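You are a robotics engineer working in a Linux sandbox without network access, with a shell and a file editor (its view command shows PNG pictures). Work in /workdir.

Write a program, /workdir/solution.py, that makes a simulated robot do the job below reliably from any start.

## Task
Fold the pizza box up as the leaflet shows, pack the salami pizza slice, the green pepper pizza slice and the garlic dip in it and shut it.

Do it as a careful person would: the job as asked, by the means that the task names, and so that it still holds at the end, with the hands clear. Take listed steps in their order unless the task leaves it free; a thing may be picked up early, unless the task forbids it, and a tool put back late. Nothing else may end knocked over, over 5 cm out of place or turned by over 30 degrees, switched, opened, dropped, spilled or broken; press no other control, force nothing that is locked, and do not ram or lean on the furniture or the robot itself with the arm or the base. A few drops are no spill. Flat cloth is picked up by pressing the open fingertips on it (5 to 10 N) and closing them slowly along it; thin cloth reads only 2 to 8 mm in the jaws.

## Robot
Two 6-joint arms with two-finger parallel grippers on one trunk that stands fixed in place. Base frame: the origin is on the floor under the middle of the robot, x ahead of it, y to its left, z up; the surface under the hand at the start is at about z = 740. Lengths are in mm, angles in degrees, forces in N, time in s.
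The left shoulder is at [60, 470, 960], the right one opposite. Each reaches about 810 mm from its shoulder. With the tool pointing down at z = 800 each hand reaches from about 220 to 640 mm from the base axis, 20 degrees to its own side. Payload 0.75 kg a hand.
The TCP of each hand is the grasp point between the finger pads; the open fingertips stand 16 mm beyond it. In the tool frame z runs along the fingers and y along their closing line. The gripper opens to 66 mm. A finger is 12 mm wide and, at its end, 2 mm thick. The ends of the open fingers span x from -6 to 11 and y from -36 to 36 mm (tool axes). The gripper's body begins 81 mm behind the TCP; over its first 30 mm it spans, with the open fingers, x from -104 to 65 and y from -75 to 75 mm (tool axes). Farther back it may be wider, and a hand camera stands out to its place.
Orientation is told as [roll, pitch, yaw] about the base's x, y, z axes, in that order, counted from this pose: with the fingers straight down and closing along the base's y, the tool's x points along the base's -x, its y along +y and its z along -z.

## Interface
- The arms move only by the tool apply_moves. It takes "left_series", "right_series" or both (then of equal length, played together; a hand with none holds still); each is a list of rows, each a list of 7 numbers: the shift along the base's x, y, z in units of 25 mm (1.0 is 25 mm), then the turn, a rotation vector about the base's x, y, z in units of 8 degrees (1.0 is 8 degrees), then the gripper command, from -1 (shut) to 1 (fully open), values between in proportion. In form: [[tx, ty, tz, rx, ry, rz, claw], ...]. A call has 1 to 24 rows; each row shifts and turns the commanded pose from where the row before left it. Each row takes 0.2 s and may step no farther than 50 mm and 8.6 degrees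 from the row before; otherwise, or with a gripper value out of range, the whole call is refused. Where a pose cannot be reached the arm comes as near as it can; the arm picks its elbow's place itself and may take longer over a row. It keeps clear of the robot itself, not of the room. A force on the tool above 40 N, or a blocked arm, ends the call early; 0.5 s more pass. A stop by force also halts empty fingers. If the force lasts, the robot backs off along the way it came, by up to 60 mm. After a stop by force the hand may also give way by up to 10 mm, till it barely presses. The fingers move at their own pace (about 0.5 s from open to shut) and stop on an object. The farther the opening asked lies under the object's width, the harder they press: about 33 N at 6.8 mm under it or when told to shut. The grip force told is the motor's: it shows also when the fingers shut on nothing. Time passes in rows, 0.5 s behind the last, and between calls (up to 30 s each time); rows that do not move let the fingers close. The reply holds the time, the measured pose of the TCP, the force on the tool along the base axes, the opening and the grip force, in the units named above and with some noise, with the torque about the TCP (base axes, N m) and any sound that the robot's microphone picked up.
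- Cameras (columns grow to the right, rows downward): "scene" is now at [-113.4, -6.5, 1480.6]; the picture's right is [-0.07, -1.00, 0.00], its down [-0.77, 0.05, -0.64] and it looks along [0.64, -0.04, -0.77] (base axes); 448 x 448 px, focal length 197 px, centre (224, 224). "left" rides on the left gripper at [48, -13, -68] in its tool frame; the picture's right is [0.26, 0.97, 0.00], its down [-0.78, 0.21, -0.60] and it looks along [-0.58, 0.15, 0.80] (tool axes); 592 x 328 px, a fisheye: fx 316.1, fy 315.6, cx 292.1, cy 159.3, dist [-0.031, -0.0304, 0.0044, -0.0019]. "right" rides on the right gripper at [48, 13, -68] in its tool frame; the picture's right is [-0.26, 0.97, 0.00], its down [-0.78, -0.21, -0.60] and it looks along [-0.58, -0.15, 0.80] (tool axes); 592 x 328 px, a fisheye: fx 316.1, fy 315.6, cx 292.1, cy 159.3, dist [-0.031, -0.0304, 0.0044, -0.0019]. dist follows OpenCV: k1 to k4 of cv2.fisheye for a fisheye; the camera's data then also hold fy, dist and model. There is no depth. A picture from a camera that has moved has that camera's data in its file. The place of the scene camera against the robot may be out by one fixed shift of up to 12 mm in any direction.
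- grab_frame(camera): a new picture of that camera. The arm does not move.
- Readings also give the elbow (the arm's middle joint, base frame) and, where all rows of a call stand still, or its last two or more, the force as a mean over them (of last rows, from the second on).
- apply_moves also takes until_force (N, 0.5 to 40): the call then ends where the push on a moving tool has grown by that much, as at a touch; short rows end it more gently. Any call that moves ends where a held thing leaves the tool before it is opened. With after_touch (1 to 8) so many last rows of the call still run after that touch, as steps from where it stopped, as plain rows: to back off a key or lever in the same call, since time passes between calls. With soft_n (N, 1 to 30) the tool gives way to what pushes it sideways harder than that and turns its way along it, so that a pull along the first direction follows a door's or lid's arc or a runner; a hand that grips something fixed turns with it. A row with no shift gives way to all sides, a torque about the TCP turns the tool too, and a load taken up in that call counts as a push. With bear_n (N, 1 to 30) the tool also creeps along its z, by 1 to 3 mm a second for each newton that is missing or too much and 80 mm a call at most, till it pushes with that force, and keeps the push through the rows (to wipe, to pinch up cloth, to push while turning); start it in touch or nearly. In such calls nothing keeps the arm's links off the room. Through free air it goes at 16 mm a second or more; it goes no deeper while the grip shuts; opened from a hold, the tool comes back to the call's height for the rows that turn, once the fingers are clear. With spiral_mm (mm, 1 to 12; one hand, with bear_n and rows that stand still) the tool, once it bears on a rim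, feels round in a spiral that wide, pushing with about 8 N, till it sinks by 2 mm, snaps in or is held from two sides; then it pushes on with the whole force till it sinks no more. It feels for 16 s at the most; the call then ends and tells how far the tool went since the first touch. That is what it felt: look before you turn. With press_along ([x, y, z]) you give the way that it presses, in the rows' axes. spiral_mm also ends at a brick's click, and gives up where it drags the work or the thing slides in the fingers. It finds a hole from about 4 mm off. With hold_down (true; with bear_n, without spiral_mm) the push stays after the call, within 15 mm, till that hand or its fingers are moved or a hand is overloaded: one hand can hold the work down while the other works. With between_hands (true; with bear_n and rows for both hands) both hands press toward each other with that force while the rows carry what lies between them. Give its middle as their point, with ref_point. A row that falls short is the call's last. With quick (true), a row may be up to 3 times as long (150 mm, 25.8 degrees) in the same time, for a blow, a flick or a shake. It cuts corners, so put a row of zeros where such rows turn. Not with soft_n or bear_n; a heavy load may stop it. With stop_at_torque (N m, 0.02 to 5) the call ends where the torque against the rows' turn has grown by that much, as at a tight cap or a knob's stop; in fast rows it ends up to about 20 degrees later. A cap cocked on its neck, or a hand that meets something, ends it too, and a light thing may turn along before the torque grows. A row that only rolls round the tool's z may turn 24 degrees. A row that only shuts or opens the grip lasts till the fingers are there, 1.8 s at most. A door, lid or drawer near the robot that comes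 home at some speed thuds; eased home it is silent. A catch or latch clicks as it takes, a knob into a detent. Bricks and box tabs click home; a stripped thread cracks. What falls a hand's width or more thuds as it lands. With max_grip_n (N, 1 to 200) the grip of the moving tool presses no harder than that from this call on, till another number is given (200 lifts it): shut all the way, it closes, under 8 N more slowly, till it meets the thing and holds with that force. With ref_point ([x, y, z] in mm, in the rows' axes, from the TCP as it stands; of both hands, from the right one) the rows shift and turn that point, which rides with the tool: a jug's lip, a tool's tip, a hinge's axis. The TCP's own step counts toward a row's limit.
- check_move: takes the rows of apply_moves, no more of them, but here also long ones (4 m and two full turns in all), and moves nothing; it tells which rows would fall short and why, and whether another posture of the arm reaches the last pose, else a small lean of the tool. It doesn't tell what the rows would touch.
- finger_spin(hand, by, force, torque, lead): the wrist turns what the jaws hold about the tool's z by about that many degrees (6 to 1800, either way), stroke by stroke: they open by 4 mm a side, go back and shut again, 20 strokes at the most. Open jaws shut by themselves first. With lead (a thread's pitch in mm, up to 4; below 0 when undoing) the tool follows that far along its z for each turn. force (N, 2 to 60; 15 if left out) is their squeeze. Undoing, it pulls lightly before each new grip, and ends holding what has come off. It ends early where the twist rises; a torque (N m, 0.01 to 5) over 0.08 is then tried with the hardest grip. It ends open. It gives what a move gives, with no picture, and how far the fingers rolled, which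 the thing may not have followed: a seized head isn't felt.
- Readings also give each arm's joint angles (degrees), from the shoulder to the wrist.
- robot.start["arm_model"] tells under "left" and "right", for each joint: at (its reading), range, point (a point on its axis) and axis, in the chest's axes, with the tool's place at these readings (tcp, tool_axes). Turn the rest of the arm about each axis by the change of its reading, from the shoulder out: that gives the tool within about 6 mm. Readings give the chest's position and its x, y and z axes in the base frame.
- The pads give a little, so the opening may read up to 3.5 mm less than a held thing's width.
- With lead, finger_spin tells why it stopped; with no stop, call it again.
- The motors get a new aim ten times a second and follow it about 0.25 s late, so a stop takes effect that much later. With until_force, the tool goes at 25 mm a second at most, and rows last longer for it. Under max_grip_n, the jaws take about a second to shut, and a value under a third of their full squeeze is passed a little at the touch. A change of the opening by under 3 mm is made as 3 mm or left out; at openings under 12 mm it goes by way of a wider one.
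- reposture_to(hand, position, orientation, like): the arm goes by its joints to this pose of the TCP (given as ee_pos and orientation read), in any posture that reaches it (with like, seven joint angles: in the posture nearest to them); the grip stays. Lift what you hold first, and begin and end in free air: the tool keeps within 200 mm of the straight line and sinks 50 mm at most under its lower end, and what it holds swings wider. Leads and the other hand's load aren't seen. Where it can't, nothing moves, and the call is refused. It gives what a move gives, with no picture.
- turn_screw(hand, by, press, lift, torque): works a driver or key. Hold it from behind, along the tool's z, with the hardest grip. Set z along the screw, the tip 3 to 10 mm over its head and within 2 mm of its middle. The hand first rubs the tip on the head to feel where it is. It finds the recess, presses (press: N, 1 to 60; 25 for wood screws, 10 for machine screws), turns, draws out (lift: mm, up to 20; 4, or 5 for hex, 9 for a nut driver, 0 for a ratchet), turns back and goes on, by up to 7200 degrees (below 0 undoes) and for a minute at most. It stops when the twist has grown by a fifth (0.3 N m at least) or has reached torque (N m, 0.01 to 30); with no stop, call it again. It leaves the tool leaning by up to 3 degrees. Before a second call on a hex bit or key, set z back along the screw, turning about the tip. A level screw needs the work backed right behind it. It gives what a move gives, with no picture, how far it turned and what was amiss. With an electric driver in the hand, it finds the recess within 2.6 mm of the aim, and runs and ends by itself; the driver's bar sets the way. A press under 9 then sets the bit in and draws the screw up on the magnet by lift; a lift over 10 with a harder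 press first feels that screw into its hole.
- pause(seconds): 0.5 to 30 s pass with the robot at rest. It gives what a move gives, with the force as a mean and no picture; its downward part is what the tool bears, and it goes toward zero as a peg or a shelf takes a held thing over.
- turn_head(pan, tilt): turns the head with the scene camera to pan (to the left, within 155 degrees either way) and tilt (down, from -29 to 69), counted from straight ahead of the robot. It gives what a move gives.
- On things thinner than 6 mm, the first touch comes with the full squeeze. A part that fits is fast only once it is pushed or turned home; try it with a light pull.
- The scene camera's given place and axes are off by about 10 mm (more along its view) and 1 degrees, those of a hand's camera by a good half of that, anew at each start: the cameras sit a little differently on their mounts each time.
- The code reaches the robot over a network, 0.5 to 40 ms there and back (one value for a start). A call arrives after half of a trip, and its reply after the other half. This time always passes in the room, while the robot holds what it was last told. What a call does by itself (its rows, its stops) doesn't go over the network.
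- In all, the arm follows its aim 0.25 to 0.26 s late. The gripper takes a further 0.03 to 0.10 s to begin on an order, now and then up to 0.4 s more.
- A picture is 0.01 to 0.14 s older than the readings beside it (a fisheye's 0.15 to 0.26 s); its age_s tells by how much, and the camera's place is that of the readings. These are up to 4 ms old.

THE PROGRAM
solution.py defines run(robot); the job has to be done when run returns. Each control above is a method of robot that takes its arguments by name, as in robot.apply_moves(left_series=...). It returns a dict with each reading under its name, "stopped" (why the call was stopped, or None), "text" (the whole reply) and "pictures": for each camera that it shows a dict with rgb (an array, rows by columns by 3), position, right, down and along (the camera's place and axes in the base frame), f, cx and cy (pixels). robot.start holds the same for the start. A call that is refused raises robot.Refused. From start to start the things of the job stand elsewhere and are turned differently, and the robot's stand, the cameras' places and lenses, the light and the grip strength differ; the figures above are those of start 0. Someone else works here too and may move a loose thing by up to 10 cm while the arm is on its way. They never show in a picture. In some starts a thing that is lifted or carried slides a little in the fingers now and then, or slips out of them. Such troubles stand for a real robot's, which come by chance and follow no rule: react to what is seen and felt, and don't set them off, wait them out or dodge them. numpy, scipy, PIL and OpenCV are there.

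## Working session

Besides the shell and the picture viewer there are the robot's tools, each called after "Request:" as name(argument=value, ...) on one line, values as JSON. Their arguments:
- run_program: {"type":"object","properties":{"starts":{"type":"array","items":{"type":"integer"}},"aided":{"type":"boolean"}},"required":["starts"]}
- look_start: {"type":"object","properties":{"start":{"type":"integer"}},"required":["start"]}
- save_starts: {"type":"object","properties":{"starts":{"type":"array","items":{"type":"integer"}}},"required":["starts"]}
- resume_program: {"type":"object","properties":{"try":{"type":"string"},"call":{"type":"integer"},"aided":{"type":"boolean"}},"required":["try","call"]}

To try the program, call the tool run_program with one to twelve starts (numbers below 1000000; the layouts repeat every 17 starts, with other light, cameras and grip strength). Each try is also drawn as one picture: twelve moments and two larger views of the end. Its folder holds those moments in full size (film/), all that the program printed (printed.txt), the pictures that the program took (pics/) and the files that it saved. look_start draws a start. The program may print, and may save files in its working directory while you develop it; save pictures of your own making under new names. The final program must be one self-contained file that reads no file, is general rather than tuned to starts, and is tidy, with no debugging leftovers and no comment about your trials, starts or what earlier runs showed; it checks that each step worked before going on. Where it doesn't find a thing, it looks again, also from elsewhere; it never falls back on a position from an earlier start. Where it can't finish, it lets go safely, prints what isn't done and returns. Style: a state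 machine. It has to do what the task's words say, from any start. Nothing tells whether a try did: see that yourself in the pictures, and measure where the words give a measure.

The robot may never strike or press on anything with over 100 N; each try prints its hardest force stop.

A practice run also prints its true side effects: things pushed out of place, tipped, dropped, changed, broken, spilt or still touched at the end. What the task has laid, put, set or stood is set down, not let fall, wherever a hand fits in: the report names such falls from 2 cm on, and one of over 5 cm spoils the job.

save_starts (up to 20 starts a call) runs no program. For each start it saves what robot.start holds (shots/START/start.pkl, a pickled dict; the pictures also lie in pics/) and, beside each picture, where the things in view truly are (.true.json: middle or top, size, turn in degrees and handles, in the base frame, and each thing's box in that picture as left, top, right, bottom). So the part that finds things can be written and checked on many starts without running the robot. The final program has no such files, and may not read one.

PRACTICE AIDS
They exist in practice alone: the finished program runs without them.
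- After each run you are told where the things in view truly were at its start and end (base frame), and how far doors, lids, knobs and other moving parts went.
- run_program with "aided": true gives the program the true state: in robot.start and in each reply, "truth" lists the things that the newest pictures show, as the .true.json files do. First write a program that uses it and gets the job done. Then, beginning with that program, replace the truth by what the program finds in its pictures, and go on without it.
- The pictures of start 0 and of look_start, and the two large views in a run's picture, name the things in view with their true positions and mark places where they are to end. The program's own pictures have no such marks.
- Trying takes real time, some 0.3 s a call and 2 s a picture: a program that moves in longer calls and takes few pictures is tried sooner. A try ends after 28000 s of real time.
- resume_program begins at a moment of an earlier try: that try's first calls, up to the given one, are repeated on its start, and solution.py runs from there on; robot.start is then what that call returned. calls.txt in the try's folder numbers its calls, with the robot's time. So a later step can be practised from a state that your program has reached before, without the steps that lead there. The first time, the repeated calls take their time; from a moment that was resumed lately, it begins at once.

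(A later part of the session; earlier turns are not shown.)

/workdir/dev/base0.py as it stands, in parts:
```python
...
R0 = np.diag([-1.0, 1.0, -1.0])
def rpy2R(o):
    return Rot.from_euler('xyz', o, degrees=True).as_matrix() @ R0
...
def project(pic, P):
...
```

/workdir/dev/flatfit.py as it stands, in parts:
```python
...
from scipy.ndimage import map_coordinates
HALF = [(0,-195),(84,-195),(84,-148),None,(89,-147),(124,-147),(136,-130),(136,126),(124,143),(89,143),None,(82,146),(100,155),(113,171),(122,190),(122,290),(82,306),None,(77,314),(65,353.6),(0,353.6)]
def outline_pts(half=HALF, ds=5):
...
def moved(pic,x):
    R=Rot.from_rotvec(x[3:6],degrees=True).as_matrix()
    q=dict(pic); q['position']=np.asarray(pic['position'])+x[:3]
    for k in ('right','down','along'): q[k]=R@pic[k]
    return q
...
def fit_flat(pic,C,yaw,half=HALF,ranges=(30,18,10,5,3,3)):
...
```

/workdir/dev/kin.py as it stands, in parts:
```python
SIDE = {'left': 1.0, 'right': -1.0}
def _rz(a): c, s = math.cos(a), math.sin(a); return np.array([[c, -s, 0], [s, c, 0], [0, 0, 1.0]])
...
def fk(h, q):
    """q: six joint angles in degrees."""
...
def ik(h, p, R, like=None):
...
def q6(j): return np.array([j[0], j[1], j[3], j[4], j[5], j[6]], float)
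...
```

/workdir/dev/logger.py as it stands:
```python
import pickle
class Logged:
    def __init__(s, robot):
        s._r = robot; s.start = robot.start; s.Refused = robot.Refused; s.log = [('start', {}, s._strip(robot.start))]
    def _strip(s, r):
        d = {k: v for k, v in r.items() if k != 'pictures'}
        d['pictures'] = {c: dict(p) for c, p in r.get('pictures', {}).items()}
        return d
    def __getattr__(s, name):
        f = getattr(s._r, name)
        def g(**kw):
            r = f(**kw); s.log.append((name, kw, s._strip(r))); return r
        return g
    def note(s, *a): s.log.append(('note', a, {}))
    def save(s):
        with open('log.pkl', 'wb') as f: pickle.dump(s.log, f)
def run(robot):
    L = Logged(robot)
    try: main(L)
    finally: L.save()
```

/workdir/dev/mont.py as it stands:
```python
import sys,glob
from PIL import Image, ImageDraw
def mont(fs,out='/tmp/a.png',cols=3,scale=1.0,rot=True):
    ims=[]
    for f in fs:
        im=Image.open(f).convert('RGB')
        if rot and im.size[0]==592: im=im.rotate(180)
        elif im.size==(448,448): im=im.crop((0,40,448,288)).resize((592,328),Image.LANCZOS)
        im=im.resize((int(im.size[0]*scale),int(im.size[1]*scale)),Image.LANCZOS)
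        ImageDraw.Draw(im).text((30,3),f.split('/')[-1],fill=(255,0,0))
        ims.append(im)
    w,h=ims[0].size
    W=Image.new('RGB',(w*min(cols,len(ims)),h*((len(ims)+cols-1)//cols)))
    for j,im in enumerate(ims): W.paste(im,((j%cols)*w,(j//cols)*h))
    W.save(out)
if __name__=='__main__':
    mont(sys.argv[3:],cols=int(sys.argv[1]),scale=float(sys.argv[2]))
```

```bash
cd /workdir/dev; cat > an7.py <<'EOF'
exec(open('base0.py').read());exec(open('kin.py').read())
import pickle
np.set_printoptions(precision=2,suppress=True,linewidth=200)
L=pickle.load(open('../runs/004_start3/log.pkl','rb'))
s=L[0][2]; p0=np.array(s['right_ee_pos']); 
D=[];p=np.zeros(3);R=np.eye(3)
for name,kw,r in L[1:]:
    if name!='apply_moves' or 'right_series' not in kw: continue
    path=[]
    for row in kw['right_series']:
        p=p+25*np.array(row[:3]); R=Rot.from_rotvec(8*np.array(row[3:6]),degrees=True).as_matrix()@R; path.append((p.copy(),R.copy()))
    D.append((path,q6(r['right_joint angles'])))
D=D[:164]
from scipy.optimize import least_squares
def feats(q):
    p,R=fk('right',q); a=math.radians(q[1]); b=a+math.radians(q[2]); re=(60*math.cos(a)+300*math.sin(a))/300; rw=math.sin(b)
    return re,rw
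def pred(x):
    f=x[6:12]; st=None; out=[];E=[]
    for path,q in D:
        for p,R in path:
            qc=ik('right',p0+x[:3]+p,R@rpy2R(x[3:6]),q)
            re,rw=feats(qc); qc=qc+[0,x[12]+x[13]*re,x[14]*rw,0,0,0]
            st=qc if st is None else np.clip(st,qc-f,qc+f)
        out.append(q-st); E.append(q-qc)
    return np.array(out),np.array(E)
sol=least_squares(lambda x:pred(x)[0].ravel(),np.r_[0,0,5,0,0,0,np.ones(6)*.3,0,0,0],loss='soft_l1',f_scale=.1)
print(sol.x); r,E=pred(sol.x); print(np.std(r[14:135],0),np.std(r[135:],0))
for i in list(range(0,14))+list(range(14,135,7))+list(range(135,164,2)): print(i,r[i],E[i])
EOF
python3 an7.py
```

```text
[-0.6   1.98 15.36  0.03 -0.07  0.74  0.32  0.64  0.43  0.62  0.09  0.28  0.78  0.8   0.33]
[0.09 0.1  0.15 0.06 0.14 0.14] [0.19 0.18 0.19 0.46 0.21 0.26]
0 [-0.24 -0.65  1.46  0.31 -0.73 -0.18] [ 0.08 -0.01  1.04 -0.31 -0.83  0.1 ]
1 [-0.24 -0.92  1.23 -0.39 -0.5  -0.09] [ 0.08 -1.56  0.8  -0.09 -0.4   0.19]
2 [-0.22 -0.01  0.09 -0.65 -0.37 -0.06] [ 0.1   0.63 -0.34 -0.03 -0.27  0.22]
3 [ 0.1  -0.68  0.92  0.25 -0.5  -0.3 ] [-0.22 -1.32  1.35 -0.37 -0.6  -0.57]
4 [-0.66  0.29 -0.21 -0.29 -0.02 -0.55] [-0.34  0.93 -0.64  0.33  0.08 -0.27]
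5 [-0.28  0.19 -0.3   0.31  0.43 -0.  ] [ 0.03  0.33  0.13 -0.07  0.34  0.28]
6 [-0.08  0.06  0.07  0.5   0.07  0.39] [-0.4   0.7  -0.36 -0.06  0.17  0.67]
7 [ 0.02  0.05 -0.05  0.3  -0.01  0.29] [-0.3   0.69  0.38 -0.04 -0.11  0.13]
8 [-0.05  0.19 -0.07 -0.6   0.11  0.31] [-0.36 -0.45  0.36 -0.23  0.01  0.59]
9 [ 0.1   0.15  0.14 -0.4   0.1  -0.23] [ 0.41  0.8  -0.29  0.12  0.   -0.5 ]
10 [ 0.16 -0.18  0.31 -0.26 -0.06 -0.02] [-0.16 -0.83  0.74  0.36 -0.15 -0.3 ]
11 [ 0.16  0.49 -0.79  0.44  0.65  0.07] [ 0.27 -0.15 -0.36 -0.14  0.56  0.35]
12 [ 0.16  0.49 -0.79  0.64  0.35  0.07] [ 0.27 -0.15 -0.36  0.06  0.26  0.35]
13 [ 0.16  0.17  0.16  0.54  0.02 -0.31] [ 0.2   0.81 -0.27  0.16  0.11 -0.59]
14 [-0.32  0.3  -0.46 -0.16  0.13 -0.25] [-0.    0.94 -0.89  0.05  0.22 -0.52]
21 [ 0.1  -0.06  0.21 -0.16 -0.31  0.21] [ 0.41 -0.7   0.64  0.03 -0.41  0.49]
28 [ 0.06 -0.16  0.06 -0.16 -0.05  0.2 ] [-0.26  0.27 -0.37  0.03  0.04 -0.08]
35 [ 0.14 -0.04  0.14 -0.16 -0.03  0.28] [-0.18  0.6  -0.29  0.06  0.06 -0.  ]
42 [ 0.05 -0.05  0.05 -0.26 -0.09  0.18] [-0.27  0.59 -0.38 -0.01  0.   -0.1 ]
49 [ 0.18 -0.05  0.13 -0.26 -0.1   0.39] [ 0.49 -0.67  0.56 -0.03 -0.19  0.67]
56 [-0.02  0.25 -0.15 -0.16  0.08 -0.  ] [-0.12 -0.4   0.28  0.07 -0.01 -0.15]
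63 [-0.14 -0.03  0.08 -0.06  0.02 -0.24] [-0.45 -0.67  0.51  0.21 -0.07 -0.51]
70 [ 0.15  0.02 -0.11 -0.06  0.16  0.15] [ 0.46  0.66 -0.54  0.18  0.25  0.42]
77 [ 0.02  0.05 -0.25 -0.06  0.26  0.05] [ 0.34  0.7  -0.68  0.13  0.36  0.33]
84 [-0.03 -0.07 -0.07 -0.06  0.21 -0.07] [ 0.28  0.57 -0.5   0.08  0.3   0.2 ]
91 [-0.04 -0.06  0.09 -0.06  0.25 -0.09] [-0.36 -0.7   0.52  0.13  0.16 -0.37]
98 [-0.08 -0.01 -0.13 -0.06  0.17 -0.06] [-0.4   0.01  0.3   0.16  0.07 -0.34]
105 [ 0.02  0.09 -0.22 -0.06  0.18  0.01] [-0.3   0.59  0.02  0.17  0.28 -0.27]
112 [ 0.02  0.19 -0.22 -0.06  0.15  0.01] [-0.3  -0.42 -0.65  0.16  0.25 -0.23]
119 [ 0.02 -0.08  0.03 -0.06  0.2   0.01] [-0.3  -0.73 -0.4   0.14  0.29 -0.2 ]
126 [ 0.02 -0.    0.08 -0.06  0.08  0.01] [-0.3  -0.27 -0.05  0.13 -0.01 -0.18]
133 [ 0.02 -0.07  0.01 -0.06  0.15  0.01] [-0.3   0.57  0.44  0.15  0.06 -0.22]
135 [-0.1   0.14  0.07  0.19  0.08 -0.  ] [-0.42 -0.5   0.14  0.81 -0.02  0.28]
137 [-0.07 -0.03  0.11  0.58  0.04 -0.31] [-0.38  0.62 -0.31 -0.04  0.14 -0.59]
139 [ 0.09 -0.16  0.4  -0.1  -0.55  0.55] [ 0.4  -0.81  0.83  0.52 -0.64  0.83]
141 [-0.06 -0.06 -0.1  -0.35 -0.02 -0.17] [-0.37  0.07 -0.53  0.27  0.08 -0.44]
143 [-0.19 -0.15  0.3   0.07 -0.37 -0.2 ] [ 0.13  0.48  0.73 -0.55 -0.46  0.08]
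145 [-0.06 -0.11  0.27 -0.18 -0.25 -0.29] [-0.38 -0.76 -0.16  0.44 -0.16 -0.57]
147 [ 0.09 -0.43  0.66 -0.43 -0.44 -0.08] [-0.23 -1.08  1.09  0.19 -0.53 -0.36]
149 [-0.37  0.03  0.02  0.3   0.06 -0.26] [-0.06  0.67 -0.41 -0.32  0.15  0.02]
151 [ 0.23 -0.28  0.21  0.16 -0.34 -0.03] [-0.09 -0.92  0.64 -0.46 -0.43 -0.3 ]
153 [ 0.28 -0.28 -0.07 -0.39  0.4   0.51] [ 0.59  0.36 -0.5   0.23  0.5   0.23]
155 [-0.14  0.16  0.02  0.84  0.03 -0.07] [ 0.17 -0.48  0.45  0.22 -0.06  0.21]
157 [-0.15 -0.04  0.14 -0.28 -0.22 -0.03] [-0.47 -0.69  0.57  0.34 -0.31  0.24]
159 [-0.26 -0.07  0.07  0.13 -0.21  0.1 ] [ 0.05 -0.71  0.49 -0.49 -0.3   0.38]
161 [-0.33  0.11  0.19  0.44 -0.12  0.1 ] [-0.01  0.75  0.62 -0.18 -0.21 -0.11]
163 [-0.22  0.13 -0.14  0.26  0.31 -0.22] [-0.54  0.78 -0.56 -0.36  0.4   0.06]
```

```bash
cd /workdir/dev; cat > lib1.py <<'EOF'
from scipy.optimize import least_squares
from scipy.ndimage import map_coordinates
np.set_printoptions(precision=1,suppress=True,linewidth=200)
PLAY = np.array([0.30, 0.60, 0.40, 0.35, 0.12, 0.28])
CAM = {'left': (np.array([46.5, -11.9, -67.5]), np.array([[0.256, 0.967, 0.0], [-0.776, 0.2055, -0.596], [-0.576, 0.153, 0.803]])),
       'right': (np.array([46.8, 13.4, -67.7]), np.array([[-0.256, 0.967, 0.0], [-0.776, -0.2055, -0.596], [-0.576, -0.153, 0.803]]))}
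def rv(v): return Rot.from_rotvec(v, degrees=True).as_matrix()
def finger_pts(w):
    xa, xb, a, b, c, d, t = 4.835, -5.174, 0.411, 0.125, 0.13, 0.65, 1.425
    P = []; T = []; I = []
    for s in (1, -1):
        for o, dr, ls in [([xb, s*w, 16], [-a, s*b, -1], np.arange(2, 40, 2.)), ([xa, s*(w+t), 16], [c, s*d, -1], np.arange(2, 26, 1.5)), ([xb, s*w, 16], [1, 0, 0], np.arange(1.5, 9, .7))]:
            for l in ls: P.append(np.array(o) + l*np.array(dr)); T.append(dr); I.append([2, s*(w+2), 5.])
    return np.array(P), np.array(T), np.array(I)
def with_pose(pic, p, A):
    q = dict(pic); q['position'] = p; q['right'], q['down'], q['along'] = A
    return q
def calib_fingers(h, pic, opening):
    p0, A0 = CAM[h]; u, _, vt = np.linalg.svd(A0); A0 = u @ vt
    cam = lambda x: with_pose(pic, p0 + x[:3], A0 @ rv(x[3:]).T)
    P, T, I = finger_pts(opening / 2)
    def normals(q):
        a = project(q, P); t = project(q, P + T*.1) - a; t /= np.linalg.norm(t, axis=1)[:, None]; n = np.c_[t[:, 1], -t[:, 0]]
        return a, n * -np.sign(((project(q, I) - a) * n).sum(1))[:, None]
    g = cv2.GaussianBlur(pic['rgb'].astype(np.float32).max(2), (0, 0), 0.8); gb = cv2.GaussianBlur(np.minimum(g, 130), (0, 0), 2.5)
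    q = cam(np.zeros(6)); a, n = normals(q)
    G = np.array(np.meshgrid(*[np.arange(-15, 15.1, 1.5)]*3)).reshape(3, -1).T
    A = project(q, (P[None] - G[:, None]).reshape(-1, 3)).reshape(len(G), -1, 2)
    at = lambda k: map_coordinates(gb, [A[..., 1] + k*n[:, 1], A[..., 0] + k*n[:, 0]], order=1, mode='nearest')
    x = np.r_[G[(at(3) - at(-3)).mean(1).argmax()], 0, 0, 0]
    for rg in (6, 4, 2):
        a, n = normals(cam(x)); s = np.arange(-rg-1, rg+1.01, .25); S = a[:, None] + n[:, None]*s[None, :, None]
        v = map_coordinates(g, [S[..., 1]-.5, S[..., 0]-.5], order=1, mode='nearest'); gr = v[:, 8:] - v[:, :-8]
        ok = (gr.max(1) > 15) & (a[:, 1] < 324) & (a[:, 0] > 3) & (a[:, 0] < 588); e = a + n*s[4:-4][gr.argmax(1)][:, None]
        sol = least_squares(lambda x: np.r_[((project(cam(x), P) - e)*n).sum(1)*ok, x[:3]/10, x[3:]], x, loss='cauchy', f_scale=0.7); x = sol.x
    print('calib', h, x, np.median(abs(sol.fun[:-6][ok])))
    return p0 + x[:3], A0 @ rv(x[3:]).T

class Arm:
    def __init__(s, bot, h):
        s.bot = bot; s.h = h; s.g = 1.0
        s.cp, s.cR = s.read(); s.cp = s.cp + [0, 0, 8]; s.cR = R0.copy()
        s.qc = ik(h, s.cp, s.cR); s.slack = s.qc.copy(); s.bias = s.q() - s.slack
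        s.dq = np.zeros(6); s.dp = np.zeros(3); s.aim = s.pose()
    def read(s): return np.array(s.bot.last[s.h + '_ee_pos'], float), rpy2R(s.bot.last[s.h + '_orientation'])
    def q(s): return ik(s.h, *s.read(), q6(s.bot.last[s.h + '_joint angles']))
    def pose(s):
        p, R = fk(s.h, s.q() + s.dq); return p + s.dp, R
    def tip(s, y=0.0):
        p, R = s.pose(); return p + R @ [0, y, 16]
    def opening(s): return s.bot.last[s.h + '_opening']
    def row(s, p, R, g):
        q = ik(s.h, p - s.dp, R, s.qc)
        if q is None: raise RuntimeError('out of reach %s %s' % (s.h, p))
        want = q - s.dq - s.bias; d = want - s.slack
        s.qc = np.where(abs(d) > 0.03, want + PLAY*np.sign(d), s.qc); s.slack = np.clip(s.slack, s.qc - PLAY, s.qc + PLAY)
        cp, cR = fk(s.h, s.qc); r = np.r_[(cp - s.cp)/25, Rot.from_matrix(cR @ s.cR.T).as_rotvec(degrees=True)/8]
        s.cp, s.cR, s.g, s.aim = cp, cR, g, (p, R)
        n = int(max(np.linalg.norm(r[:3])/1.95, np.linalg.norm(r[3:])/1.06)) + 1
        return [[float(v) for v in r/n] + [float(g)]] * n
    def rows(s, p=None, R=None, w=None, step=30, turn=6, about=(0, 0, 0), n=1):
        p0, Q0 = s.aim; g0 = s.g; about = np.array(about, float); a0 = p0 + Q0 @ about
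        R = Q0 if R is None else R; a1 = a0 if p is None else np.array(p, float); g = g0 if w is None else w/33 - 1
        v = Rot.from_matrix(R @ Q0.T).as_rotvec(degrees=True)
        n = max(n, math.ceil(np.linalg.norm(a1 - a0)/step), math.ceil(np.linalg.norm(v)/turn)); out = []
        for k in range(1, n + 1):
            Q = rv(v*k/n) @ Q0; out += s.row(a0 + (a1 - a0)*k/n - Q @ about, Q, g0 + (g - g0)*k/n)
        return out
    def play(s, rows, **kw):
        while rows:
            r = s.bot.last = s.bot.r.apply_moves(**{s.h + '_series': rows[:24]}, **kw); rows = rows[24:]
            if r['stopped'] or not r['text'].startswith('clock'): print('!!', r['stopped'], r['text'][:r['text'].find('clock')])
    def go(s, *a, free=True, **kw):
        s.play(s.rows(*a, **kw))
        if free: s.bias = s.q() - s.slack
    def settle(s, *a, tol=0.8, **kw):
        s.go(*a, **kw)
        for k in range(5):
            p, R = s.pose(); e = np.linalg.norm(p + R[:, 2]*16 - s.aim[0] - s.aim[1][:, 2]*16)
            if e < tol: break
            s.go()
        print('settle', s.h, k, round(e, 1))
    def look(s):
        s.bot.r.pause(seconds=0.5) if False else None
        r = s.bot.r.grab_frame(camera=s.h); s.bot.truth = r.get('truth'); pic = r['pictures'][s.h]
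        if not hasattr(s, 'cam'): s.cam = calib_fingers(s.h, pic, s.opening())
        p, R = s.pose()
        return with_pose(pic, p + R @ s.cam[0], s.cam[1] @ R.T)
class Bot:
    def __init__(s, r):
        s.r = r; s.last = r.start; s.L = Arm(s, 'left'); s.R = Arm(s, 'right')
def truth(r):
    t = r['truth']; t = t['things'] if isinstance(t, dict) else t
    return {x['name'].replace('pizza box ', ''): x for x in t}
def show(B, A, tag=''):
    T = truth(B.last); b = T.get('pizza box', {})
    print(tag, 'tip', A.tip(), 'err', A.pose()[0] - A.aim[0], 'F', B.last[A.h + '_wrist_force'], 'open', A.opening(), B.last[A.h + '_finger_force'], 'box', b.get('centre'), b.get('yaw'), b.get('tilt'), {k: v['now'] for k, v in T.items() if abs(v.get('now', 0)) > 0.5})
def register(A, C, yaw, obs):
    """Aided: joint offsets from pictures of the flat blank at a known place."""
    pic = A.look(); x, n, r = fit_flat(pic, C, yaw); q = moved(pic, x)
    obs.append((A.q(), q['position'], np.array([q['right'], q['down'], q['along']])))
    def res(z):
        out = []
        for qq, p, M in obs:
            pp, R = fk(A.h, qq + z[:6]); out += list((pp + z[6:] + R @ A.cam[0] - p)/1.0) + list(Rot.from_matrix((A.cam[1] @ R.T).T @ M).as_rotvec(degrees=True)/0.4)
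        return np.r_[out, z[:6]/2, z[6:]/3]
    sol = least_squares(res, np.zeros(9)); A.dq = sol.x[:6]
    pp, R = fk(A.h, A.q() + A.dq); Rm = obs[-1][2].T @ A.cam[1]
    A.dp = obs[-1][1] + Rm @ ([0, 0, 16] - A.cam[0]) - (pp + R @ [0, 0, 16]); A.aim = A.pose()
    print('register', x, n, round(r, 2), 'dq', A.dq, 'dp', A.dp, 'res', sol.fun[-15:-9])
EOF
python3 - <<'EOF'
import re
s=open('/workdir/dev/flatfit.py').read()
s=s.replace("HALF = [(0,-195),(84,-195),(84,-148),None,(89,-147),(124,-147),(136,-130),(136,126),(124,143),(89,143),None,","HALF = [(0,-195.5),(30,-195.5),None,(68,-195.5),(84,-195.5),(84,-148),None,(90,-147.5),(124,-147.5),(134,-128),(134,-90),None,(135.5,-88),(135.5,88),None,(134,90),(134,125),(124,143.5),(90,143.5),None,")
open('/workdir/dev/flatfit.py','w').write(s)
EOF
cat > e3.py <<'EOF'
def main(robot):
    B = Bot(robot); A = B.R; Lh = B.L
    b = truth(robot.start)['pizza box']; C = np.array(b['centre'][:2] + [740.]); yaw = b['yaw']; Rb = _rz(math.radians(yaw))
    W = lambda u, v, z: C + Rb @ [u, v, z]
    O = lambda yw, tilt=(0, 0, 0): Rb @ rv(tilt) @ rpy2R([0, 0, yw])
    TIP = (0, 0, 16); obs = []
    Lh.go(W(110, 240, 80), O(-90, (-50, 0, 0)))
    Lh.look()
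    for p, R in [(W(0, -20, 180), O(0, (0, 25, 0))), (W(40, -100, 140), O(90)), (W(110, -40, 70), O(90))]:
        A.go(p, R); register(A, C, yaw, obs)
    for w in (50, 35, 20, 8, 66):
        A.go(w=w, n=2); A.go(); A.look()
    A.settle(W(110, -40, 25), O(90, (0, 2, 0)), about=TIP, w=58); register(A, C, yaw, obs)
    A.settle(W(110, -40, 10), O(90, (0, 2, 0)), about=TIP)
    show(B, A, 'above'); Lh.look()
    for z in (6, 3, 1, -1, -3, -5, -7):
        A.go(W(110, -40, z), about=TIP, free=False); show(B, A, 'down %d' % z)
    Lh.look(); A.look()
    for w in (54, 50, 46):
        A.go(w=w, free=False, n=2); show(B, A, 'close %d' % w)
    Lh.look(); A.look()
    IN = (0, 23, 16)
    piv = A.aim[0] + A.aim[1] @ IN
    for t in (-3, -8, -13, -20, -27, -35, -45):
        A.go(piv, O(90, (0, t, 0)), about=IN, free=False, turn=3); show(B, A, 'tilt %d' % t)
        if t in (-8, -20, -45): Lh.look(); A.look()
    A.go(w=66, free=False, n=3); show(B, A, 'open')
    A.go(A.aim[0] + [0, 0, 80]); show(B, A, 'up'); Lh.look(); A.look()
    B.last = robot.pause(seconds=5); show(B, A, 'wait')
EOF
cat base0.py kin.py flatfit.py lib1.py logger.py e3.py > ../solution.py
```

```text
(no output)
```

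Request:
run_program(starts=[3], aided=true)

```text
start 3: the program ran to its end; ended at 51 s after 65 calls; force stops 0; side effects: none; picture: runs/005_start3/film.png
truly, at the start (base frame, mm): pizza box middle [329.0, -65.0, 741.0], turned -5.0 degrees; salami pizza slice middle [440.0, 452.0, 761.0], turned -89.0 degrees; pizza box inside top [329.0, -63.0, 743.0], turned -5.0 degrees; green pepper pizza slice middle [353.0, 450.0, 761.0], turned 91.0 degrees; garlic dip middle [258.0, 449.0, 764.0], turned -89.0 degrees; pizza box left back ear middle [228.0, 60.0, 741.0], turned to 0.0 degrees (shut 90.0, open 0.0); pizza box back wall middle [339.0, 51.0, 741.0], turned to -0.0 degrees (shut 90.0, open 0.0); pizza box left side middle [218.0, -55.0, 741.0], turned to 0.0 degrees (shut 90.0, open 0.0); pizza box left lid wing middle [248.0, 174.0, 741.0], turned to 0.0 degrees (shut 90.0, open 0.0); pizza box lid middle [349.0, 162.0, 741.0], turned to 0.0 degrees (shut 90.0, open 0.0); pizza serving board middle [348.0, 450.0, 746.0], turned -89.0 degrees; pizza box right back ear middle [449.0, 41.0, 741.0], turned to 0.0 degrees (shut 90.0, open 0.0); pizza box right lid wing middle [450.0, 156.0, 741.0], turned to 0.0 degrees (shut 90.0, open 0.0); pizza box lid flap middle [358.0, 268.0, 741.0], turned to 0.0 degrees (shut 90.0, open 0.0); pizza box right side middle [440.0, -74.0, 741.0], turned to 0.0 degrees (shut 90.0, open 0.0); pizza box left front ear middle [208.0, -172.0, 741.0], turned to -0.0 degrees (shut 90.0, open 0.0)
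truly, at the end (base frame, mm): pizza box middle [328.0, -64.0, 742.0], turned -5.0 degrees; salami pizza slice middle [440.0, 452.0, 761.0], turned -89.0 degrees; pizza box inside top [328.0, -62.0, 743.0], turned -5.0 degrees; green pepper pizza slice middle [353.0, 450.0, 761.0], turned 91.0 degrees; garlic dip middle [258.0, 449.0, 764.0], turned -89.0 degrees; pizza box right lid wing middle [449.0, 158.0, 742.0], turned to 0.0 degrees (shut 90.0, open 0.0); pizza box right side middle [439.0, -73.0, 742.0], turned to 0.3 degrees (shut 90.0, open 0.0); pizza box right front ear middle [429.0, -190.0, 742.0], turned to 0.0 degrees (shut 90.0, open 0.0); pizza box lid middle [347.0, 163.0, 741.0], turned to 0.0 degrees (shut 90.0, open 0.0); pizza box right back ear middle [449.0, 42.0, 742.0], turned to 0.4 degrees (shut 90.0, open 0.0); pizza box front wall middle [318.0, -179.0, 742.0], turned to 0.0 degrees (shut 90.0, open 0.0); pizza box lid flap middle [356.0, 269.0, 742.0], turned to 0.0 degrees (shut 90.0, open 0.0); pizza box wall top middle [316.0, -207.0, 742.0], turned to -0.0 degrees (shut 90.0, open 0.0); pizza box back wall middle [338.0, 52.0, 742.0], turned to -0.0 degrees (shut 90.0, open 0.0); pizza box inner wall middle [314.0, -235.0, 742.0], turned to -0.0 degrees (shut 90.0, open 0.0); pizza box left lid wing middle [247.0, 175.0, 741.0], turned to -0.0 degrees (shut 90.0, open 0.0)
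truly, parts that move: pizza box left back ear turns from 90 (shut) to 0 (open) degrees: 0 at the start, 0 to 0 on the way, 0 at the end; pizza box back wall turns from 90 (shut) to 0 (open) degrees: -0 at the start, -0 to -0 on the way, -0 at the end; pizza box left side turns from 90 (shut) to 0 (open) degrees: 0 at the start, 0 to 0 on the way, 0 at the end; pizza box left lid wing turns from 90 (shut) to 0 (open) degrees: 0 at the start, 0 to 0 on the way, -0 at the end; pizza box lid turns from 90 (shut) to 0 (open) degrees: 0 at the start, 0 to 0 on the way, 0 at the end; pizza box right back ear turns from 90 (shut) to 0 (open) degrees: 0 at the start, 0 to 0.4 on the way, 0.4 at the end; pizza box right lid wing turns from 90 (shut) to 0 (open) degrees: 0 at the start, 0 to 0 on the way, 0 at the end; pizza box lid flap turns from 90 (shut) to 0 (open) degrees: 0 at the start, 0 to 0 on the way, 0 at the end
6  748.2] err [0.5 0.7 2.2] F [1.8, -0.7, 7.9] open 58.1 0.7 box [329.0, -65.0, 741.0] -5.0 0 {}
down 3 tip [ 435.6 -113.6  748.2] err [0.5 0.7 5.2] F [-3.5, -4.7, 9.2] open 58.1 1.0 box [329.0, -65.0, 741.0] -5.0 0 {}
down 1 tip [ 435.9 -113.5  748.1] err [0.8 0.8 7.1] F [-4.4, -5.1, 11.9] open 58.7 1.7 box [329.0, -64.0, 742.0] -5.0 0 {}
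down -1 tip [ 436.6 -113.2  748. ] err [1.5 1.1 9. ] F [-7.8, -7.2, 11.8] open 58.5 1.5 box [330.0, -64.0, 742.0] -5.0 0 {}
down -3 tip [ 436.8 -113.1  748. ] err [ 1.7  1.2 11. ] F [-6.3, -6.9, 15.6] open 58.7 2.0 box [330.0, -64.0, 742.0] -5.0 0 {}
down -5 tip [ 438.  -111.6  748.5] err [ 2.9  2.6 13.5] F [-8.6, -8.2, 15.2] open 58.7 2.3 box [331.0, -63.0, 742.0] -5.0 0 {}
down -7 tip [ 438.4 -111.4  748.5] err [ 3.2  2.8 15.5] F [-9.4, -9.6, 17.3] open 58.7 2.5 box [331.0, -62.0, 742.0] -5.0 0 {}
close 54 tip [ 438.2 -110.7  748.2] err [ 3.   3.5 15.2] F [-7.2, -5.7, 18.3] open 54.5 2.9 box [332.0, -62.0, 742.0] -5.0 0 {}
close 50 tip [ 437.6 -110.   748.3] err [ 2.4  4.2 15.3] F [-6.2, -4.6, 19.3] open 50.2 2.9 box [334.0, -62.0, 742.0] -5.0 0 {}
close 46 tip [ 437.6 -109.9  748.3] err [ 2.5  4.3 15.3] F [-6.7, -5.1, 18.8] open 49.3 10.4 box [334.0, -62.0, 742.0] -4.0 0 {}
tilt -3 tip [ 438.1 -109.4  750.9] err [ 2.9  4.8 15.9] F [1.4, 1.1, 11.1] open 48.4 7.1 box [334.0, -62.0, 741.0] -4.0 0 {'right side': 5.4}
tilt -8 tip [ 438.  -108.8  753.3] err [ 3.   5.4 16.3] F [-0.1, 0.8, 11.4] open 46.6 1.0 box [335.0, -61.0, 742.0] -4.0 0 {}
tilt -13 tip [ 437.7 -108.4  755.6] err [ 2.9  5.7 16.6] F [0.5, 0.7, 10.6] open 46.4 0.4 box [335.0, -61.0, 742.0] -4.0 0 {}
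tilt -20 tip [ 437.8 -107.   758.5] err [ 3.9  7.1 16.8] F [-0.8, 1.1, 10.7] open 46.3 0.1 box [336.0, -60.0, 742.0] -4.0 0 {}
tilt -27 tip [ 436.4 -106.6  761.2] err [ 3.6  7.3 16.9] F [0.0, 1.3, 10.2] open 46.1 0.1 box [336.0, -60.0, 742.0] -4.0 0 {}
tilt -35 tip [ 434.2 -106.2  764.1] err [ 3.   7.5 17. ] F [-3.1, -2.2, 17.2] open 45.4 0.1 box [337.0, -60.0, 742.0] -4.0 0 {}
tilt -45 tip [ 431.8 -105.3  767.1] err [ 3.3  8.3 17. ] F [-3.2, -2.2, 17.4] open 45.2 0.1 box [337.0, -60.0, 742.0] -4.0 0 {}
open tip [ 436.9 -105.7  774.6] err [ 8.1  7.9 24.2] F [-0.5, -1.8, 6.6] open 65.0 0.0 box [336.0, -59.0, 742.0] -4.0 0 {}
up tip [ 427.1 -112.4  828.6] err [-1.1  1.4 -1.2] F [2.3, 3.9, -3.9] open 65.9 0.1 box [328.0, -64.0, 742.0] -5.0 0 {}
wait tip [ 426.8 -112.6  829.4] err [-1.4  1.2 -0.4] F [1.7, 3.6, -3.4] open 65.9 0.1 box [328.0, -64.0, 742.0] -5.0 0 {}
```

```bash
cd /workdir/runs/005_start3; head -14 printed.txt; python3 /workdir/dev/mont.py 3 1 $(ls pics/*.png | tail -13 | head -12)
```

```text
calib left [ 1.4 -3.7  4.6 -1.2 -0.2 -0.4] 0.21172978256893976
calib right [-7.5 -2.1 -3.4  0.   0.5  0.4] 0.21361063018844503
register [-13.1  16.4   5.4   2.3  -2.4  -0.2] 116 0.09 dq [ 2.2 -0.8 -0.3  0.4 -2.8  1.5] dp [-1.5  0.2 -0.7] res [ 0.2 -0.   0.1 -0.1  0.2  0.3]
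register [  3.8 -16.5  -4.3  -0.8   3.7  -3.4] 151 0.14 dq [ 1.5 -1.1  0.9  1.5 -2.2  1.9] dp [  4.5 -10.4  -2.6] res [-4.3  7.5  1.3  1.  -4.6  4.2]
register [ -2.4 -13.2   3.2   0.1   1.   -0. ] 99 0.02 dq [-0.7  0.6 -0.4  1.6 -1.9 -0.2] dp [-14.3 -10.9   9.1] res [ 0.  11.4 -2.3 -1.1 -1.4 -0.3]
settle right 4 1.5
register [ 2.7 -0.1  1.7 -1.   0.4 -0.3] 57 0.33 dq [-1.6  0.8 -0.6  1.4 -1.6 -0.8] dp [-17.6  -5.5  11.1] res [-1.   7.2 -3.3  1.6 -0.8  0.6]
settle right 1 0.8
above tip [ 434.9 -114.6  749.2] err [-0.1 -0.1 -0.8] F [-7.2, -6.0, 1.3] open 58.0 0.1 box [329.0, -65.0, 741.0] -5.0 0 {}
down 6 tip [ 435.6 -113.6  748.2] err [0.5 0.7 2.2] F [1.8, -0.7, 7.9] open 58.1 0.7 box [329.0, -65.0, 741.0] -5.0 0 {}
down 3 tip [ 435.6 -113.6  748.2] err [0.5 0.7 5.2] F [-3.5, -4.7, 9.2] open 58.1 1.0 box [329.0, -65.0, 741.0] -5.0 0 {}
down 1 tip [ 435.9 -113.5  748.1] err [0.8 0.8 7.1] F [-4.4, -5.1, 11.9] open 58.7 1.7 box [329.0, -64.0, 742.0] -5.0 0 {}
down -1 tip [ 436.6 -113.2  748. ] err [1.5 1.1 9. ] F [-7.8, -7.2, 11.8] open 58.5 1.5 box [330.0, -64.0, 742.0] -5.0 0 {}
down -3 tip [ 436.8 -113.1  748. ] err [ 1.7  1.2 11. ] F [-6.3, -6.9, 15.6] open 58.7 2.0 box [330.0, -64.0, 742.0] -5.0 0 {}
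```

View /tmp/a.png

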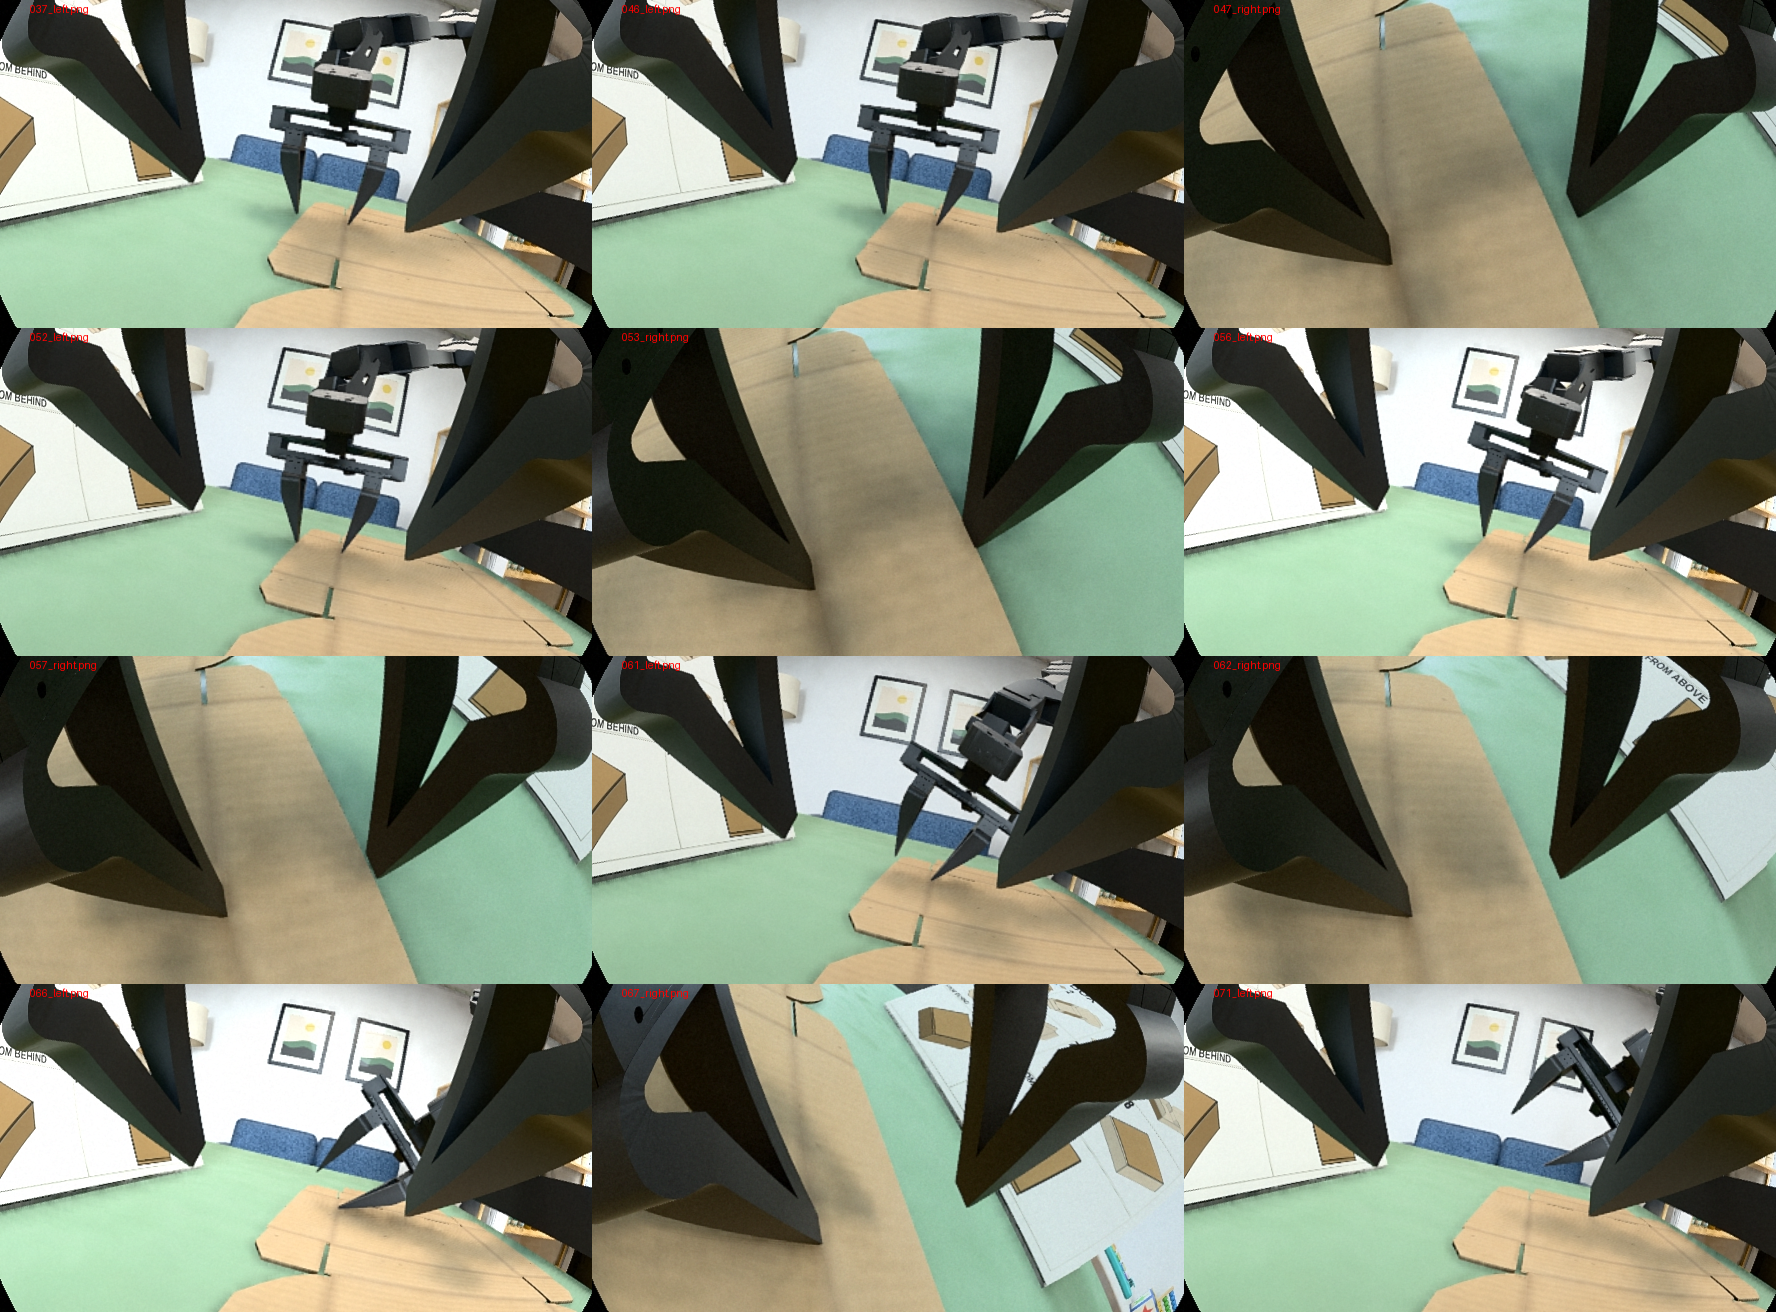

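```bash
cd /workdir/dev; cat > e4.py <<'EOF'
def main(robot):
    B = Bot(robot)
    b = truth(robot.start)['pizza box']; C = np.array(b['centre'][:2] + [740.]); yaw = b['yaw']; Rb = _rz(math.radians(yaw))
    W = lambda u, v, z: C + Rb @ [u, v, z]
    O = lambda yw, tilt=(0, 0, 0): Rb @ rv(tilt) @ rpy2R([0, 0, yw])
    TIP = (0, 0, 16); rng = np.random.default_rng(1)
    B.L.go([300, 450, 1000], R0)
    for A, v0, yaws, N in ((B.R, -40, (-30, 180), 22), (B.L, 190, (-150, 30), 10)):
        A.go(W(0, v0, 180), O(0, (0, 25, 0))); A.go(n=2); A.look()
        for w in (50, 35, 20, 8, 66):
            A.go(w=w); A.go(n=3); A.look()
        ys = np.linspace(*yaws, N)
        if A.h == 'left': ys = ys[::-1]
        for yw in ys:
            while True:
                R = O(yw, np.r_[rng.uniform(-30, 30, 2), 0]); look = R @ CAM[A.h][1][2]
                if look[2] > -0.6: continue
                p = W(rng.uniform(-30, 30), v0 + rng.uniform(-40, 40), 0) + look / look[2] * rng.uniform(150, 260) - R @ CAM[A.h][0]
                q = ik(A.h, p, R)
                if q is not None and q[2] > 35 and abs(q[5]) < 165 and p[0] > 290 and p[2] > 810 and 20 < q[4] < 120 and (p - R[:, 2]*150)[0] > 290: break
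            A.go(p, R); A.go(n=2); robot.note('cal'); A.look()
        A.go(W(0, v0, 60), O(0, (0, 0, 0)), about=TIP)
        A.go(W(70, v0 - 40 if A.h == 'right' else v0 + 40, 30), O(90 * -SIDE[A.h]), about=TIP, w=10); A.go(n=2); robot.note('cal'); A.look()
        for z in range(18, -12, -3):
            A.go(W(70, v0 - 40 if A.h == 'right' else v0 + 40, z), about=TIP, free=False); show(B, A, 'down %d' % z)
            if z in (0, -9): robot.note('touch'); A.look()
        A.go(A.aim[0] + [0, 0, 100], w=66)
        A.go([330, 420 * SIDE[A.h], 1000], R0)
EOF
cat base0.py kin.py flatfit.py lib1.py logger.py e4.py > ../solution.py
```

```text
(no output)
```

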